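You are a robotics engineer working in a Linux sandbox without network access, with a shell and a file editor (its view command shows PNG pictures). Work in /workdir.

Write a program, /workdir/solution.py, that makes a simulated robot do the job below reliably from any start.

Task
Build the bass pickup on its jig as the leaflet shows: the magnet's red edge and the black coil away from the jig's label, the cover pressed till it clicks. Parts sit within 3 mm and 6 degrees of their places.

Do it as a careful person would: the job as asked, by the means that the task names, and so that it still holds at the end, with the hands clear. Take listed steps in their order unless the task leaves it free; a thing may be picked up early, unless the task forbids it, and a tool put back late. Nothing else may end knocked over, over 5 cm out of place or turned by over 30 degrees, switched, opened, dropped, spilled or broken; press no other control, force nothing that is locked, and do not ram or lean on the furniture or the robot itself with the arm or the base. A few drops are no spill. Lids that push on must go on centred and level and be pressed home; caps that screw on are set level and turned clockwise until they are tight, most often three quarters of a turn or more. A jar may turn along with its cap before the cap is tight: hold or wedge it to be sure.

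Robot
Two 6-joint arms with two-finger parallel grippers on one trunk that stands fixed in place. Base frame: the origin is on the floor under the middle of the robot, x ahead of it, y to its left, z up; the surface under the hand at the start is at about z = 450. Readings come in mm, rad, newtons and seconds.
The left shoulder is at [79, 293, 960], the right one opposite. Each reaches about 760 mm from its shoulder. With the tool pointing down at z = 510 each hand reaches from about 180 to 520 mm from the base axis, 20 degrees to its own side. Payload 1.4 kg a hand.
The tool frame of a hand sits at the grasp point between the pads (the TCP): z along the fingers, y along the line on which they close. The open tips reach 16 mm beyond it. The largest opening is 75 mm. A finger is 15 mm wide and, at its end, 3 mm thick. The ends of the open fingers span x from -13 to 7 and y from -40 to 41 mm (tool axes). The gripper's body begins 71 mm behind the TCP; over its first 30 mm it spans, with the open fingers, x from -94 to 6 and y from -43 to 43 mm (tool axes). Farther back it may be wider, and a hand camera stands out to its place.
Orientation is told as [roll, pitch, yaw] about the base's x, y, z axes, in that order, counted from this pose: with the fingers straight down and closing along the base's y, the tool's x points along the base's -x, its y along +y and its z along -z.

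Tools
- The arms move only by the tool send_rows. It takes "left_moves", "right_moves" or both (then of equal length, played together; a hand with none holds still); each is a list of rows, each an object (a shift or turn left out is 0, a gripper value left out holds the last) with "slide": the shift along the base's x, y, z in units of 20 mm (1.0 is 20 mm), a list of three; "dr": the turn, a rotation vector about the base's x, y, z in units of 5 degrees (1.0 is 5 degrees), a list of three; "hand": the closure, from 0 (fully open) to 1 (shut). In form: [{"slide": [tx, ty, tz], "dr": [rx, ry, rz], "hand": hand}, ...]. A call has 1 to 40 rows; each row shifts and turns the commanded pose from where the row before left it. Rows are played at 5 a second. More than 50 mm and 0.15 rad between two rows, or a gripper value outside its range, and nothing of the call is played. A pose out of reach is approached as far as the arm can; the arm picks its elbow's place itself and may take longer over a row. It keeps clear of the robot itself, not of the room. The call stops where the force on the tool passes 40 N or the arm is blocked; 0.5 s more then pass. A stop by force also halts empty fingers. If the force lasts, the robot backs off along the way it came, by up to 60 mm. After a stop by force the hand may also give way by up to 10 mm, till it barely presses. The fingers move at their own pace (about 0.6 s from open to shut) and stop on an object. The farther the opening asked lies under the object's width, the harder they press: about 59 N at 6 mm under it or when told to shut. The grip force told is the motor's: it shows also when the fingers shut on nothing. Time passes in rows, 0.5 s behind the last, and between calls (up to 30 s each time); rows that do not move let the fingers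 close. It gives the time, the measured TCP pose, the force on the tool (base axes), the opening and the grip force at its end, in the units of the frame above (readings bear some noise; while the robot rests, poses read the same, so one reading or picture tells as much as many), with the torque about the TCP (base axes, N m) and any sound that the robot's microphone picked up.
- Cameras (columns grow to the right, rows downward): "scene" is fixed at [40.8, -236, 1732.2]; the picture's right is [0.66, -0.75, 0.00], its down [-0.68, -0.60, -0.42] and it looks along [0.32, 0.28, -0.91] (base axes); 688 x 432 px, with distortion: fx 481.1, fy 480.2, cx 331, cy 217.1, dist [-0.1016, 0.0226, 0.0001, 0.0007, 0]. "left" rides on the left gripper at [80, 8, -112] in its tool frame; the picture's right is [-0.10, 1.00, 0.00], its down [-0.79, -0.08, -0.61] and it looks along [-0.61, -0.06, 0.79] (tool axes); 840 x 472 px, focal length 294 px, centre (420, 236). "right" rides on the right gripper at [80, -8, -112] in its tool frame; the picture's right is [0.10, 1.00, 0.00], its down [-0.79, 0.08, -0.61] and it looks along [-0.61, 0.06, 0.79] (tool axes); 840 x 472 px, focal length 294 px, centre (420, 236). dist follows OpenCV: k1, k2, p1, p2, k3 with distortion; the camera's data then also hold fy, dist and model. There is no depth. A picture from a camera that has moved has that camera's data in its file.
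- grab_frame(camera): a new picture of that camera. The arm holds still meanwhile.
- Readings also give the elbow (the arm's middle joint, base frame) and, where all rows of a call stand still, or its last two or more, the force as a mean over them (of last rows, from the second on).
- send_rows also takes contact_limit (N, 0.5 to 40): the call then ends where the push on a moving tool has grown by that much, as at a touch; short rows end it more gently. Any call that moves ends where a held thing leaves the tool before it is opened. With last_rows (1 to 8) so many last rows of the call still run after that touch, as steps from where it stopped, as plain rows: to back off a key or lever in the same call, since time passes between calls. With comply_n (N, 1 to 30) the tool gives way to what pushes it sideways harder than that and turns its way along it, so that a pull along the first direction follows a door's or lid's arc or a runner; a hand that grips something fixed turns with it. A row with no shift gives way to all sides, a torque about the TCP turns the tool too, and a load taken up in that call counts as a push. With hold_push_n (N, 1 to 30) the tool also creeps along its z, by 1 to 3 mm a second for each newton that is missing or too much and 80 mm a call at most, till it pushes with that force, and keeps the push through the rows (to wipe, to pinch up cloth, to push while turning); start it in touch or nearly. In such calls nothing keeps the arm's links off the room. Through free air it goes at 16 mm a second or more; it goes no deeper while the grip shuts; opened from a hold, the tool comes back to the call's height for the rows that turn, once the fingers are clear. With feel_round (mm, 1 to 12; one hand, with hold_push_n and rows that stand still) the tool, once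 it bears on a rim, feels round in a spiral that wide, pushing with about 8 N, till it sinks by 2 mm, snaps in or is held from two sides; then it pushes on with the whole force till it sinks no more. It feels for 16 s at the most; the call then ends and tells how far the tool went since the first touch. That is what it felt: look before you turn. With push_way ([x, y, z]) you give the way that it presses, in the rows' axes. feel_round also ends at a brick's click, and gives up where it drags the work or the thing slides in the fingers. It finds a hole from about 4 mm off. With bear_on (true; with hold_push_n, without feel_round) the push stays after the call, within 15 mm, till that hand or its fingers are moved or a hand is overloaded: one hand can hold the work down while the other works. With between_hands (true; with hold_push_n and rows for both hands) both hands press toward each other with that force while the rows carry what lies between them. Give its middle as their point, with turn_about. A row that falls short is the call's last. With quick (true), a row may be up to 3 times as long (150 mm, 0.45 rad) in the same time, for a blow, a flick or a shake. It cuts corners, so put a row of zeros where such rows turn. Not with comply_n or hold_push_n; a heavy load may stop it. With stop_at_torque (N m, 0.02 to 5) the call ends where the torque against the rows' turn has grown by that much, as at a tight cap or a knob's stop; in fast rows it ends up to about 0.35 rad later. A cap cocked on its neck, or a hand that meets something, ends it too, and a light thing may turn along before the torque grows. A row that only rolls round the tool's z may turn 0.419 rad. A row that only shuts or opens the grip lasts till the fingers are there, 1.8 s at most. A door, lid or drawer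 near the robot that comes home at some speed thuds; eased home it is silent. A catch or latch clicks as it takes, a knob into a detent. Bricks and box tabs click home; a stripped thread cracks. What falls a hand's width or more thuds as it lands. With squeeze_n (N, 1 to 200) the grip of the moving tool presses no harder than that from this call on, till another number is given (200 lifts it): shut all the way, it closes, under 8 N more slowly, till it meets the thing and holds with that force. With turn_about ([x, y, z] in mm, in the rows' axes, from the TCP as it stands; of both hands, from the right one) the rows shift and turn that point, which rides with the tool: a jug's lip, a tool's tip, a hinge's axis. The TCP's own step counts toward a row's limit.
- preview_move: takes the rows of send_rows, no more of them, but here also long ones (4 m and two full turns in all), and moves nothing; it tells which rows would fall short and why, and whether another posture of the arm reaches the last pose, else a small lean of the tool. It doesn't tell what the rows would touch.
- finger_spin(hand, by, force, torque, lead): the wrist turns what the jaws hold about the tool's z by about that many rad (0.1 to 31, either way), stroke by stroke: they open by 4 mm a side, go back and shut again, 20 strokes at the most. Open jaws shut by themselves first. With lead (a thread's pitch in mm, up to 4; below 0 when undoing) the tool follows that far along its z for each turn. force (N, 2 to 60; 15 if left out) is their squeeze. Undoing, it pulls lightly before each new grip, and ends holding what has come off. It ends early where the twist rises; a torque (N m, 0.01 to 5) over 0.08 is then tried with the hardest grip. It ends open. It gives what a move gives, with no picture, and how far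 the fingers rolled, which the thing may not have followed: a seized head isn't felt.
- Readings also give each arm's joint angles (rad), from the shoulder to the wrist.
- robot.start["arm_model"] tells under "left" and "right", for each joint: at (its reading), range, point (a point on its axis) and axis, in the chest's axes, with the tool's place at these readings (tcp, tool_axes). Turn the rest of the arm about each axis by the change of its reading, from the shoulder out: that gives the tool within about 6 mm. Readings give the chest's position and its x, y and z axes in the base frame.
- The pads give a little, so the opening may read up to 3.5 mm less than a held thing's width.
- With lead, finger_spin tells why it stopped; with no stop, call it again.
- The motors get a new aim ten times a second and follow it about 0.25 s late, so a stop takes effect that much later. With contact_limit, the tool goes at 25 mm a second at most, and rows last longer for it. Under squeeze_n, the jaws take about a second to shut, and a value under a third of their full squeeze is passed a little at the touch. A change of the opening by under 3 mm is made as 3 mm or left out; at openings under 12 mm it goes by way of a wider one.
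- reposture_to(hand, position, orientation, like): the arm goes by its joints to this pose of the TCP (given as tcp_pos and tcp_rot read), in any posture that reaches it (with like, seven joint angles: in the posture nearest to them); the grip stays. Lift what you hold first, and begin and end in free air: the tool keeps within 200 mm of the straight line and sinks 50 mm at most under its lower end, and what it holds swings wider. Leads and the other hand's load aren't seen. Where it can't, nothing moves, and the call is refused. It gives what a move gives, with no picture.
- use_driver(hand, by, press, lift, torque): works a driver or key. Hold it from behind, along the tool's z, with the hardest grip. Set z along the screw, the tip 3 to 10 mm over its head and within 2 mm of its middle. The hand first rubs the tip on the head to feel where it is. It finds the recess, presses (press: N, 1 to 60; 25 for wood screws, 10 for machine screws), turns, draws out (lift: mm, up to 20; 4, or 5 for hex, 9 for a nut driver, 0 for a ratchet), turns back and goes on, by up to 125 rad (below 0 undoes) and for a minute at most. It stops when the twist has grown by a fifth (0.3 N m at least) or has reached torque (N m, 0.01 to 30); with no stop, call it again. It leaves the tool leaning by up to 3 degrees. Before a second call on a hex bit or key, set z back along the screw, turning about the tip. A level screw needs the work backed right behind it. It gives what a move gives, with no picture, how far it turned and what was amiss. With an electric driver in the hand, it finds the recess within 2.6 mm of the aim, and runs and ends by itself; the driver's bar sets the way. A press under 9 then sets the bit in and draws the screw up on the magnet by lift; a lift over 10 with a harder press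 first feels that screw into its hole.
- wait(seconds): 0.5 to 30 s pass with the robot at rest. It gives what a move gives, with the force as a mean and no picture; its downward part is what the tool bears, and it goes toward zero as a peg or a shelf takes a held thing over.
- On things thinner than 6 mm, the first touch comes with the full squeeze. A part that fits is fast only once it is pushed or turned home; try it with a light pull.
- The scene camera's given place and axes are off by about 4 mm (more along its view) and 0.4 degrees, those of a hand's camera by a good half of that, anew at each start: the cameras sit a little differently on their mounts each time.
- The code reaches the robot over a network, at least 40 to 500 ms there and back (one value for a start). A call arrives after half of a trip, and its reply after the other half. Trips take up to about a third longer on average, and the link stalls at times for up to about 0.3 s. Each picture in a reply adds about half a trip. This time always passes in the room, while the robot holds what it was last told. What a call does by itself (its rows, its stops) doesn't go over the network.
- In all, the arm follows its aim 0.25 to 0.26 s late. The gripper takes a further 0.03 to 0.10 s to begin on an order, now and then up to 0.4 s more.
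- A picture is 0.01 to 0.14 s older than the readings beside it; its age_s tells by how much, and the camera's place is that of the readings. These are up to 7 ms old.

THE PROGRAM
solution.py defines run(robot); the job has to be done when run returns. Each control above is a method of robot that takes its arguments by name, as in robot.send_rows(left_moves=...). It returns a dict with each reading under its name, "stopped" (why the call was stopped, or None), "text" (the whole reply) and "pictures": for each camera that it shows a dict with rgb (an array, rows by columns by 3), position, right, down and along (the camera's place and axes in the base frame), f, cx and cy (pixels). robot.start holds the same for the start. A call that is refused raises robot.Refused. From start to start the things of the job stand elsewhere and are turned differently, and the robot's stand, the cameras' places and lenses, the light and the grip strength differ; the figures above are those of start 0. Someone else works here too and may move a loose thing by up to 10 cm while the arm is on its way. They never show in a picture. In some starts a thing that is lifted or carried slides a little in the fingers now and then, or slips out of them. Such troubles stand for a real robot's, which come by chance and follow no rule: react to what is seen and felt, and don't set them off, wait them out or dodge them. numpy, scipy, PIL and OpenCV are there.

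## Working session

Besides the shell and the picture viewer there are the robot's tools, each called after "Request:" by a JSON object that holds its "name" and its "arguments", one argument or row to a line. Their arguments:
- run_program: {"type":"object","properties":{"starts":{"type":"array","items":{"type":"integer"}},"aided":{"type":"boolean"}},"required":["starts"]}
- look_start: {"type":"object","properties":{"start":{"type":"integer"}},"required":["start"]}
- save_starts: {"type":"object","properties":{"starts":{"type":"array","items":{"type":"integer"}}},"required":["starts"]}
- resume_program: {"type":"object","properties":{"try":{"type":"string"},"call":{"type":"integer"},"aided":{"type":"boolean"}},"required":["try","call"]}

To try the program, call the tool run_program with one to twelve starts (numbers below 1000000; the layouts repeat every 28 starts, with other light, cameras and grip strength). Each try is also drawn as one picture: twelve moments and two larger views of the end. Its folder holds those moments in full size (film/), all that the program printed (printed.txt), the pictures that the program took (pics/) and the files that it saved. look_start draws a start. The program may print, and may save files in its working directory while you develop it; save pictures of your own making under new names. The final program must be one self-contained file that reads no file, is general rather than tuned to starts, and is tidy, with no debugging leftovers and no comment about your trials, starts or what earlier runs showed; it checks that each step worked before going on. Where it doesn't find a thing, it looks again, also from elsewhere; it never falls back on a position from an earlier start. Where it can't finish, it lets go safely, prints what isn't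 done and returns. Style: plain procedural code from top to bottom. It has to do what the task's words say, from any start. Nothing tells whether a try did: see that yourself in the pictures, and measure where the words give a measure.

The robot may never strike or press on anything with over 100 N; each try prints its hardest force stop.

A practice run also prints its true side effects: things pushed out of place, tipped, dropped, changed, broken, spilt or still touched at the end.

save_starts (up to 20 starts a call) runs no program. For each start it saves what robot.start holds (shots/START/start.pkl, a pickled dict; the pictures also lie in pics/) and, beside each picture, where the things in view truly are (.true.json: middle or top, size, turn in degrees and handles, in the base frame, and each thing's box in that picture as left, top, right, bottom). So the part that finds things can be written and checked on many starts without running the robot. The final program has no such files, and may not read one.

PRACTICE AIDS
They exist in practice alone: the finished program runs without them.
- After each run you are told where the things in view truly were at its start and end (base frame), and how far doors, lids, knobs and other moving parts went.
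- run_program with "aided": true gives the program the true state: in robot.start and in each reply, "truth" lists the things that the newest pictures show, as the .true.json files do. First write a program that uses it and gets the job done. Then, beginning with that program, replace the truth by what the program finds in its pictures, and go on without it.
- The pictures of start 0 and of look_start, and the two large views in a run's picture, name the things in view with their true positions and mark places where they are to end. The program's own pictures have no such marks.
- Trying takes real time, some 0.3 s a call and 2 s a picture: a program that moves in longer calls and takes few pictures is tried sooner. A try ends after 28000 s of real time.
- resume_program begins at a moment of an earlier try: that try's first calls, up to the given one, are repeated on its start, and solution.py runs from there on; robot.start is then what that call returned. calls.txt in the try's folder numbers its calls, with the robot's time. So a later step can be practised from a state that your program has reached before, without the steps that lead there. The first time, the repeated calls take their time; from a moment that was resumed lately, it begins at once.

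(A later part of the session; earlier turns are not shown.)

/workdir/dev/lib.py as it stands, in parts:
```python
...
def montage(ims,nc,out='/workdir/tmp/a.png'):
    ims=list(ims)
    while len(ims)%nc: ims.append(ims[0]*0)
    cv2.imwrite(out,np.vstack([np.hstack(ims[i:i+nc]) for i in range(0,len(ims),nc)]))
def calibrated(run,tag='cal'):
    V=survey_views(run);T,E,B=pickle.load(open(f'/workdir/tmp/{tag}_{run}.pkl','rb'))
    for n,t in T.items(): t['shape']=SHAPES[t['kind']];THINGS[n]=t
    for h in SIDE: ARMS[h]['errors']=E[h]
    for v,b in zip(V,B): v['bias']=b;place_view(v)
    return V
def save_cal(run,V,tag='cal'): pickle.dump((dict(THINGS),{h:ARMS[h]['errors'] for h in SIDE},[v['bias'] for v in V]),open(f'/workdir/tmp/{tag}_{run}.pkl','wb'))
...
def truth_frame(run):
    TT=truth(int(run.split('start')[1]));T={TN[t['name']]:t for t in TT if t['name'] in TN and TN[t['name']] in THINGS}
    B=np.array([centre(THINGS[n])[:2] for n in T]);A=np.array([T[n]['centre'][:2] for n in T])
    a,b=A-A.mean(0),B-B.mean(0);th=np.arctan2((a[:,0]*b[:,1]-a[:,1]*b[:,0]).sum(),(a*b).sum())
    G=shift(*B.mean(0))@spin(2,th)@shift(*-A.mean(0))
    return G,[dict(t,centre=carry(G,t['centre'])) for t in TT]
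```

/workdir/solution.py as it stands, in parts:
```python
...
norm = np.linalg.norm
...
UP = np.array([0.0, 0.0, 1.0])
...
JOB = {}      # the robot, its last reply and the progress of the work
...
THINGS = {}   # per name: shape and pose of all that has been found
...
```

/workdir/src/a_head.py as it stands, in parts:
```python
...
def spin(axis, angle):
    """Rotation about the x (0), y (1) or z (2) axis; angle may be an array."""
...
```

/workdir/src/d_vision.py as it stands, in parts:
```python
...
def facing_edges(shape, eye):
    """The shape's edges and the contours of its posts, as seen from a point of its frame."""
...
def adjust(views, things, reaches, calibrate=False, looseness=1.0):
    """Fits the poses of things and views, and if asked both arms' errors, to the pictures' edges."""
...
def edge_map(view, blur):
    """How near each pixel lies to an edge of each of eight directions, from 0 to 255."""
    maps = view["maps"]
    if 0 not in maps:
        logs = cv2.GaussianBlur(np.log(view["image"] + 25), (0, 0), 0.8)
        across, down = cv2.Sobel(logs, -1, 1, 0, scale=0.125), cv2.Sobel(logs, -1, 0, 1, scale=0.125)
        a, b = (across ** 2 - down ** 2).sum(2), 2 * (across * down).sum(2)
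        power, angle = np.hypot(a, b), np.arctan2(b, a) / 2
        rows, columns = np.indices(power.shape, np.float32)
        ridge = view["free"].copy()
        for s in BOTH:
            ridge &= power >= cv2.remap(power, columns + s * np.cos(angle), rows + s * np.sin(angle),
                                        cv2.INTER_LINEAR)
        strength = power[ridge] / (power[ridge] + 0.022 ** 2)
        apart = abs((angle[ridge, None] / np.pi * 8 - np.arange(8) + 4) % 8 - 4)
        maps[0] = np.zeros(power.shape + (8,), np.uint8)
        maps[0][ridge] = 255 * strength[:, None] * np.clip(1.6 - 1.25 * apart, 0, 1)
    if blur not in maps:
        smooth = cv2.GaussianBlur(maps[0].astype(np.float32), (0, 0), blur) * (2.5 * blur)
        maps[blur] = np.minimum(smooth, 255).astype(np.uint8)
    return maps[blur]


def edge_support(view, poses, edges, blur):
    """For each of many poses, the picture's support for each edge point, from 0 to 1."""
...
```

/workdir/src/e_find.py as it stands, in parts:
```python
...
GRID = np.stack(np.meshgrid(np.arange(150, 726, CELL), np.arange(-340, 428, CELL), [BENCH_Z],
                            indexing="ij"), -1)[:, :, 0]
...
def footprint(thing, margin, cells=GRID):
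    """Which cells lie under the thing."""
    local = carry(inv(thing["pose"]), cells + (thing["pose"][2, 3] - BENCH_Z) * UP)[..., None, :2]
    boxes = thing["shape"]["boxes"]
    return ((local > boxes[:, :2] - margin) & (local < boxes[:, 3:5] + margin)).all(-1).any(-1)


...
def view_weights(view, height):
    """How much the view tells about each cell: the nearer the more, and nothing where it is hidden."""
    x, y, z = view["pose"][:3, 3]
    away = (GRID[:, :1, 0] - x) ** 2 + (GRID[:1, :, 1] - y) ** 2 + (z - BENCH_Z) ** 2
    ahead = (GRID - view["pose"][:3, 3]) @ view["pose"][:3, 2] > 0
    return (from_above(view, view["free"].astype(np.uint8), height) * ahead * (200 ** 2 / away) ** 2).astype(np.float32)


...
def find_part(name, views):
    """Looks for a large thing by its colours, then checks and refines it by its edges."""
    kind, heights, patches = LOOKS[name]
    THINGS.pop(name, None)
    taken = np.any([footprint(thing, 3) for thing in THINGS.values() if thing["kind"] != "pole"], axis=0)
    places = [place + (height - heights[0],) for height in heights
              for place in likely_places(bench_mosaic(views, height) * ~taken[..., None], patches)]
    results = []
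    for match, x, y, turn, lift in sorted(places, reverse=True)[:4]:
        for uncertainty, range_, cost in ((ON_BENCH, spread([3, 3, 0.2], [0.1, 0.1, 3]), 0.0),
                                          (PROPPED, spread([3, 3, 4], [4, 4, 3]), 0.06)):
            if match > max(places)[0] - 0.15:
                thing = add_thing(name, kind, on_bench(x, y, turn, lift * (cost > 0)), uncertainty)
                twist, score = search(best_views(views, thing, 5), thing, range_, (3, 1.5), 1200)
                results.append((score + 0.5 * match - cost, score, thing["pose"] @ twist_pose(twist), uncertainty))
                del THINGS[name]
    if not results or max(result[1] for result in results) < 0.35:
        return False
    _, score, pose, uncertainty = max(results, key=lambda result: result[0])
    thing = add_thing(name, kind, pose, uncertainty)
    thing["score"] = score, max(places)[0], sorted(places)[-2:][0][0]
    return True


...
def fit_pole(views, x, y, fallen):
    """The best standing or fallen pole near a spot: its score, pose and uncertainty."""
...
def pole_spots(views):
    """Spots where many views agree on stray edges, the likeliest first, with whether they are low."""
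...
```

View /workdir/tmp/a.png

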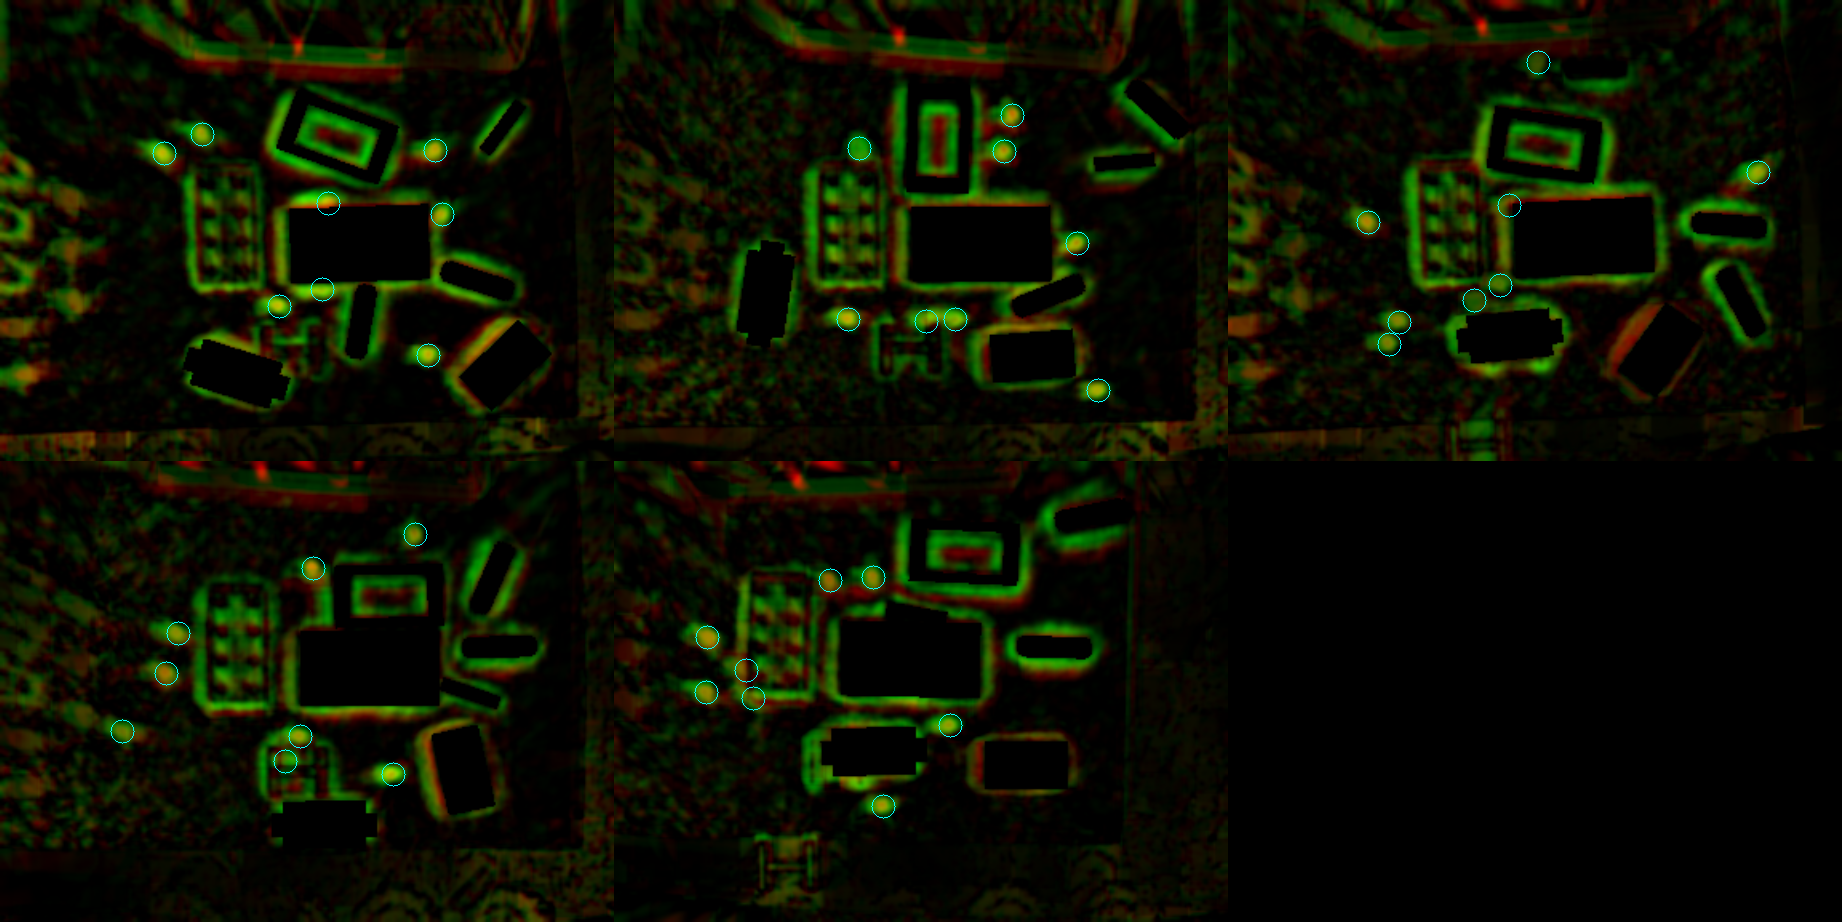

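```bash
cd /workdir && python - <<'E'
s=open('/workdir/src/d_vision.py').read()
a=s.index('        power, angle = np.hypot');b=s.index('        apart = ')
s=s[:a]+'''        slope, angle = np.sqrt(np.hypot(a, b)), np.arctan2(b, a) / 2
        rows, columns = np.indices(slope.shape, np.float32)
        beside = [cv2.remap(slope, columns + s * np.cos(angle), rows + s * np.sin(angle), cv2.INTER_LINEAR)
                  for s in (-1, 1, -3, 3)]
        ridge = view["free"] & (slope >= np.maximum(*beside[:2]))
        power = np.maximum(slope - np.minimum(*beside[2:]), 0)[ridge] ** 2
        strength = power / (power + 0.02 ** 2)
'''+s[b:]
open('/workdir/src/d_vision.py','w').write(s)
s=open('/workdir/src/e_find.py').read()
s=s.replace("for result in results) < 0.35:","for result in results) < 0.48:")
s+='''

def standing_spots(views, cells):
    """Among the cells, those where the views show a standing pole best."""
    edges = facing_edges(SHAPES["pole"], np.array([150, 0, 200]))[::2]
    floors = np.zeros(GRID.shape[:2])
    if "rack" in THINGS:
        floors[footprint(THINGS["rack"], 0)] = 4
    spots = GRID[cells] + floors[cells][:, None] * UP
    total, weights = np.zeros(len(spots)), np.full(len(spots), 0.3)
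    for view in views:
        weight = np.sqrt(view_weights(view, 15))[cells]
        seen = weight > 0.15
        toward = view["pose"][:3, 3] - spots[seen]
        poses = spin(2, np.arctan2(toward[:, 1], toward[:, 0]))
        poses[:, :3, 3] = spots[seen]
        total[seen] += weight[seen] * edge_support(view, poses, edges, 1.5).mean(1)
        weights[seen] += weight[seen]
    votes = np.zeros(GRID.shape[:2])
    votes[cells] = total / weights
    JOB['sv']=votes
    peaks = np.argwhere((votes == cv2.dilate(votes, np.ones((9, 9)))) & (votes > 0.1))
    return sorted([(votes[i, j], *GRID[i, j, :2]) for i, j in peaks], reverse=True)
'''
open('/workdir/src/e_find.py','w').write(s)
E
cat > tmp/t.py <<'E'
import sys;sys.path.insert(0,'dev')
from lib import *
ims=[]
for run in ['010_start0','011_start1','011_start16','011_start21','011_start12']:
    V=calibrated(run,'parts');
    if THINGS['rest']['score'][0]<.5: del THINGS['rest']
    adjust(V,list(THINGS.values()),(3,2,1.5),calibrate=True);save_cal(run,V,'parts2')
    G,T=truth_frame(run);P=np.array([t['centre'] for t in T if t['name']=='pole piece'])
    t0=time.time();S=pole_spots(V);cells=JOB['votes',23]>.012;S2=standing_spots(V,cells);print(run,len(S),cells.sum(),time.time()-t0)
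    im=np.dstack([JOB['sv']*.2,JOB['votes',7],JOB['votes',23]])*2500;im=cv2.resize(np.clip(im,0,255).astype(np.uint8),None,fx=1.6,fy=1.6)
    for p in P: cv2.circle(im,(int((p[1]+340)*.8),int((p[0]-150)*.8)),12,(255,255,0))
    ims.append(im[::-1,::-1])
    print([(k,round(float(s[0]),3),int(s[3])) for k,s in enumerate(S) if norm(P[:,:2]-s[1:3],axis=1).min()<6])
    print([(round(float(s[0]),2),round(float(norm(P[:,:2]-s[1:3],axis=1).min()),1),round(float(fit_pole(V,s[1],s[2],False)[0]),2)) for s in S2[:13]])
montage(ims,3)
E
python tmp/t.py
```

```text
Traceback (most recent call last):
  File "/workdir/tmp/t.py", line 9, in <module>
    t0=time.time();S=pole_spots(V);cells=JOB['votes',23]>.012;S2=standing_spots(V,cells);print(run,len(S),cells.sum(),time.time()-t0)
                     ~~~~~~~~~~^^^
  File "/workdir/src/e_find.py", line 215, in pole_spots
    strays = [np.minimum(stray_edges(view), 0.15) for view in views]
                         ~~~~~~~~~~~^^^^^^
  File "/workdir/src/e_find.py", line 171, in stray_edges
    edges = edge_map(view, 0).max(2) / np.float32(255)
            ~~~~~~~~^^^^^^^^^
  File "/workdir/src/d_vision.py", line 222, in edge_map
    maps[0][ridge] = 255 * strength[:, None] * np.clip(1.6 - 1.25 * apart, 0, 1)
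    ~~~~~~~^^^^^^^
IndexError: boolean index did not match indexed array along axis 0; size of axis is 86597 but size of corresponding boolean axis is 472
```

View /workdir/tmp/a.png

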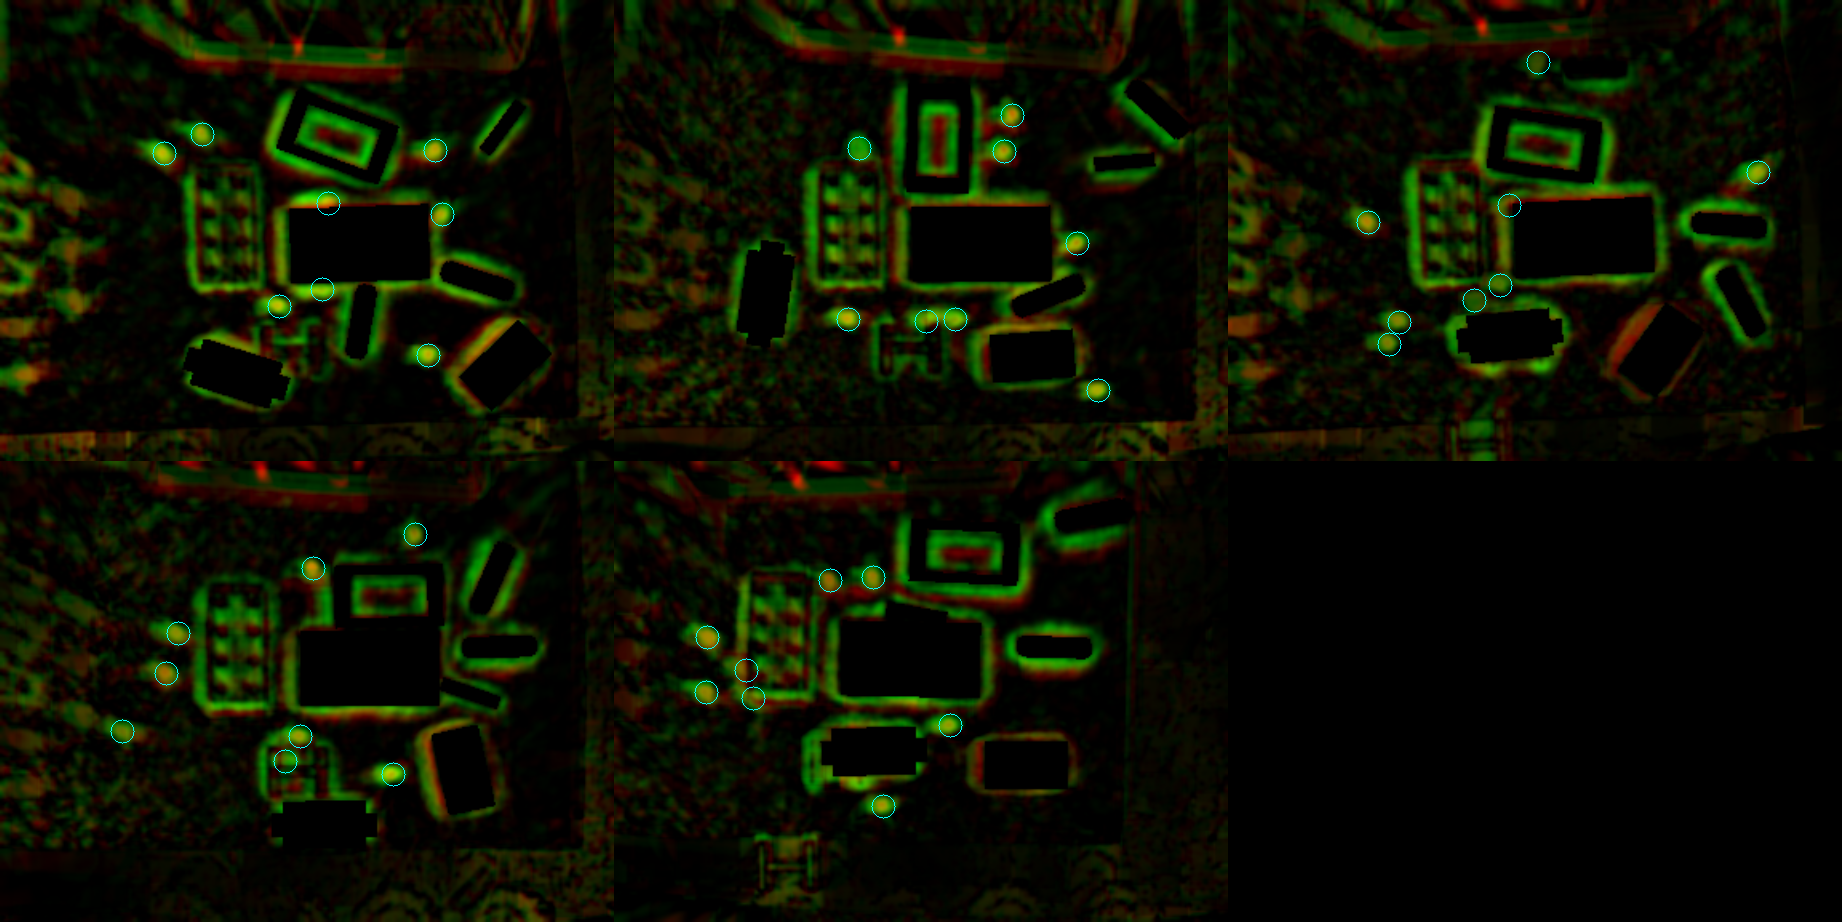

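```bash
cd /workdir && sed -i 's/np.zeros(power.shape + (8,), np.uint8)/np.zeros(slope.shape + (8,), np.uint8)/' src/d_vision.py && python tmp/t.py
```

```text
010_start0 503 26269 6.621370792388916
[(0, 0.118, 0), (2, 0.115, 0), (3, 0.113, 0), (5, 0.109, 0), (7, 0.107, 0), (8, 0.106, 1), (9, 0.106, 0), (10, 0.105, 1), (14, 0.103, 1), (15, 0.102, 1), (16, 0.101, 1), (17, 0.1, 1), (18, 0.099, 0), (19, 0.094, 1), (21, 0.092, 0)]
[(0.46, 0.7, 0.51), (0.45, 1.6, 0.45), (0.45, 0.5, 0.52), (0.45, 0.5, 0.43), (0.4, 0.4, 0.44), (0.39, 1.9, 0.5), (0.37, 0.2, 0.4), (0.36, 278.3, 0.0), (0.34, 199.1, 0.0), (0.33, 292.2, 0.0), (0.32, 0.9, 0.41), (0.32, 126.0, 0.0), (0.29, 115.0, 0.36)]
011_start1 514 26565 4.916935682296753
[(1, 0.117, 0), (2, 0.114, 0), (3, 0.114, 0), (4, 0.11, 0), (5, 0.109, 1), (7, 0.107, 1), (8, 0.105, 1), (9, 0.104, 1), (12, 0.1, 1), (14, 0.097, 0), (15, 0.096, 0), (17, 0.095, 1), (18, 0.095, 1), (19, 0.087, 0)]
[(0.45, 0.4, 0.49), (0.45, 1.1, 0.51), (0.44, 0.7, 0.43), (0.42, 0.6, 0.5), (0.41, 1.2, 0.41), (0.36, 1.7, 0.41), (0.35, 122.8, 0.0), (0.33, 0.8, 0.38), (0.32, 210.0, 0.0), (0.3, 267.8, 0.0), (0.29, 121.8, 0.0), (0.28, 149.3, 0.35), (0.28, 80.4, 0.0)]
011_start16 407 22871 4.859084367752075
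[(1, 0.113, 0), (2, 0.113, 1), (3, 0.103, 0), (5, 0.099, 1), (9, 0.096, 0), (10, 0.094, 1), (11, 0.093, 0), (12, 0.092, 0), (13, 0.09, 1), (15, 0.088, 1), (30, 0.072, 1), (36, 0.069, 0), (73, 0.058, 0)]
[(0.44, 1.2, 0.55), (0.42, 0.7, 0.5), (0.39, 0.9, 0.42), (0.38, 0.3, 0.41), (0.37, 1.2, 0.33), (0.36, 0.5, 0.44), (0.33, 323.0, 0.0), (0.33, 96.9, 0.0), (0.33, 185.2, 0.0), (0.32, 1.0, 0.36), (0.3, 154.1, 0.0), (0.28, 211.9, 0.33), (0.28, 109.7, 0.0)]
011_start21 448 26207 5.0051023960113525
[(1, 0.117, 0), (2, 0.113, 0), (3, 0.112, 1), (5, 0.108, 0), (8, 0.104, 0), (9, 0.104, 0), (10, 0.103, 1), (12, 0.1, 1), (14, 0.098, 1), (16, 0.097, 0), (17, 0.095, 0), (18, 0.094, 1), (19, 0.091, 1), (20, 0.09, 1), (23, 0.079, 1), (24, 0.079, 1), (47, 0.068, 0)]
[(0.53, 0.6, 0.53), (0.5, 0.2, 0.5), (0.49, 0.4, 0.52), (0.45, 0.7, 0.52), (0.4, 0.1, 0.44), (0.4, 1.6, 0.45), (0.38, 1.5, 0.39), (0.37, 277.0, 0.0), (0.32, 127.1, 0.0), (0.31, 232.0, 0.0), (0.31, 209.7, 0.3), (0.29, 230.3, 0.0), (0.29, 49.4, 0.0)]
011_start12 500 28488 5.223947286605835
[(1, 0.109, 0), (2, 0.104, 1), (3, 0.103, 0), (6, 0.102, 0), (7, 0.102, 1), (9, 0.1, 1), (10, 0.1, 1), (13, 0.097, 0), (14, 0.097, 0), (15, 0.094, 0), (17, 0.089, 1), (18, 0.087, 0), (21, 0.084, 0)]
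[(0.45, 0.1, 0.59), (0.45, 0.8, 0.44), (0.45, 0.6, 0.53), (0.43, 1.2, 0.54), (0.42, 0.8, 0.42), (0.41, 0.2, 0.43), (0.4, 1.0, 0.55), (0.37, 1.8, 0.44), (0.34, 216.8, 0.0), (0.32, 356.9, 0.0), (0.31, 363.0, 0.0), (0.28, 221.3, 0.31), (0.28, 304.7, 0.0)]
```

```bash
cd /workdir && ls -la . src dev tmp runs
```

```text
.:
total 52
drwxr-xr-x  9 agent agent  4096 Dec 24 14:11 .
drwxr-xr-x 22 root  root   4096 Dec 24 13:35 ..
drwxr-xr-x  2 agent agent  4096 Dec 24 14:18 dev
drwxr-xr-x  2 agent agent  4096 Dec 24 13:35 pics
drwxr-xr-x 17 agent agent  4096 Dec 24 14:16 runs
drwxr-xr-x 30 agent agent  4096 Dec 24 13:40 shots
-rw-r--r--  1 agent agent 11908 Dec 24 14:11 solution.py
drwxr-xr-x  2 agent agent  4096 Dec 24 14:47 src
drwxr-xr-x  3 agent agent  4096 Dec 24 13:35 start0
drwxr-xr-x  2 agent agent  4096 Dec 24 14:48 tmp

dev:
total 36
drwxr-xr-x 2 agent agent 4096 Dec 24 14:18 .
drwxr-xr-x 9 agent agent 4096 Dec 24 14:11 ..
-rw-r--r-- 1 agent agent  868 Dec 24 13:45 cam.py
-rw-r--r-- 1 agent agent 2167 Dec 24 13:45 ex.py
-rw-r--r-- 1 agent agent 2150 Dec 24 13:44 kin.py
-rw-r--r-- 1 agent agent 3932 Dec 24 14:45 lib.py
-rw-r--r-- 1 agent agent 5730 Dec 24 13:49 meas.py
-rw-r--r-- 1 agent agent 1954 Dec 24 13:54 vis0.py

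runs:
total 68
drwxr-xr-x 17 agent agent 4096 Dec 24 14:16 .
drwxr-xr-x  9 agent agent 4096 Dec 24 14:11 ..
drwxr-xr-x  3 agent agent 4096 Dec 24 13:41 003_start3
drwxr-xr-x  4 agent agent 4096 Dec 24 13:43 004_start3
drwxr-xr-x  4 agent agent 4096 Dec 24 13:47 005_start2
drwxr-xr-x  4 agent agent 4096 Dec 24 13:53 006_start2
drwxr-xr-x  4 agent agent 4096 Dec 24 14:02 007_start6
drwxr-xr-x  4 agent agent 4096 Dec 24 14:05 008_start18
drwxr-xr-x  4 agent agent 4096 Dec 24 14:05 008_start6
drwxr-xr-x  4 agent agent 4096 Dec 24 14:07 009_start18
drwxr-xr-x  4 agent agent 4096 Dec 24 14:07 009_start6
drwxr-xr-x  4 agent agent 4096 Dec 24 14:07 009_start9
drwxr-xr-x  4 agent agent 4096 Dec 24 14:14 010_start0
drwxr-xr-x  4 agent agent 4096 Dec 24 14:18 011_start1
drwxr-xr-x  4 agent agent 4096 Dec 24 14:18 011_start12
drwxr-xr-x  4 agent agent 4096 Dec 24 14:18 011_start16
drwxr-xr-x  4 agent agent 4096 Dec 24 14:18 011_start21

src:
total 60
drwxr-xr-x 2 agent agent  4096 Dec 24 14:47 .
drwxr-xr-x 9 agent agent  4096 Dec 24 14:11 ..
-rw-r--r-- 1 agent agent  2106 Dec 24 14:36 a_head.py
-rw-r--r-- 1 agent agent  8663 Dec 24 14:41 b_arm.py
-rw-r--r-- 1 agent agent  4079 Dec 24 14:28 c_shapes.py
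-rw-r--r-- 1 agent agent 13997 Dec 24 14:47 d_vision.py
-rw-r--r-- 1 agent agent 13027 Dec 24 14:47 e_find.py

tmp:
total 22300
drwxr-xr-x 2 agent agent    4096 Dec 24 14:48 .
drwxr-xr-x 9 agent agent    4096 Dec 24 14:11 ..
-rw-r--r-- 1 agent agent 1693589 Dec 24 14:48 a.png
-rw-r--r-- 1 agent agent 1551710 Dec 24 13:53 b.png
-rw-r--r-- 1 agent agent   26275 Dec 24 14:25 cal_010_start0.pkl
-rw-r--r-- 1 agent agent   26275 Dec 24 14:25 cal_011_start1.pkl
-rw-r--r-- 1 agent agent   26275 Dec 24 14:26 cal_011_start12.pkl
-rw-r--r-- 1 agent agent   26275 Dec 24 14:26 cal_011_start16.pkl
-rw-r--r-- 1 agent agent   26275 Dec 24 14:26 cal_011_start21.pkl
-rw-r--r-- 1 agent agent     686 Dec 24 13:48 crop.py
-rw-r--r-- 1 agent agent  946587 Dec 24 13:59 d_cover.png
-rw-r--r-- 1 agent agent  964837 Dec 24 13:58 d_cream.png
-rw-r--r-- 1 agent agent  944559 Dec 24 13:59 d_magnet.png
-rw-r--r-- 1 agent agent  932951 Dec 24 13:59 d_plate.png
-rw-r--r-- 1 agent agent  850832 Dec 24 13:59 d_ring.png
-rw-r--r-- 1 agent agent  410488 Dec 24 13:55 jc.pkl
-rw-r--r-- 1 agent agent     976 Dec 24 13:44 kin0.py
-rw-r--r-- 1 agent agent     601 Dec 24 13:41 lay.py
-rw-r--r-- 1 agent agent 3923523 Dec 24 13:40 m0.png
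-rw-r--r-- 1 agent agent 4078073 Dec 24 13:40 m18.png
-rw-r--r-- 1 agent agent  480101 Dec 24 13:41 m27.png
-rw-r--r-- 1 agent agent 4055232 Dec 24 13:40 m9.png
-rw-r--r-- 1 agent agent    1799 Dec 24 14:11 main.py
-rw-r--r-- 1 agent agent     455 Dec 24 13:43 mont.py
-rw-r--r-- 1 agent agent  171516 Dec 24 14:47 parts2_010_start0.pkl
-rw-r--r-- 1 agent agent  171195 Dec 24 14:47 parts2_011_start1.pkl
-rw-r--r-- 1 agent agent  155268 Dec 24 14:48 parts2_011_start12.pkl
-rw-r--r-- 1 agent agent  155268 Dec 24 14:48 parts2_011_start16.pkl
-rw-r--r-- 1 agent agent  171195 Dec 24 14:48 parts2_011_start21.pkl
-rw-r--r-- 1 agent agent  171516 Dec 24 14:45 parts_010_start0.pkl
-rw-r--r-- 1 agent agent  171195 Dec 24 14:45 parts_011_start1.pkl
-rw-r--r-- 1 agent agent  171516 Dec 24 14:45 parts_011_start12.pkl
-rw-r--r-- 1 agent agent  171516 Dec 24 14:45 parts_011_start16.pkl
-rw-r--r-- 1 agent agent  171195 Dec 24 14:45 parts_011_start21.pkl
-rw-r--r-- 1 agent agent   95078 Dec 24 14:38 poses.pkl
-rw-r--r-- 1 agent agent    1070 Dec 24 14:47 t.py
-rw-r--r-- 1 agent agent    1734 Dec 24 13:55 t2.py
-rw-r--r-- 1 agent agent    3108 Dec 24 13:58 t3.py
-rw-r--r-- 1 agent agent    2080 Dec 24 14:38 t4.py
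-rw-r--r-- 1 agent agent     167 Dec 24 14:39 t5.py
```

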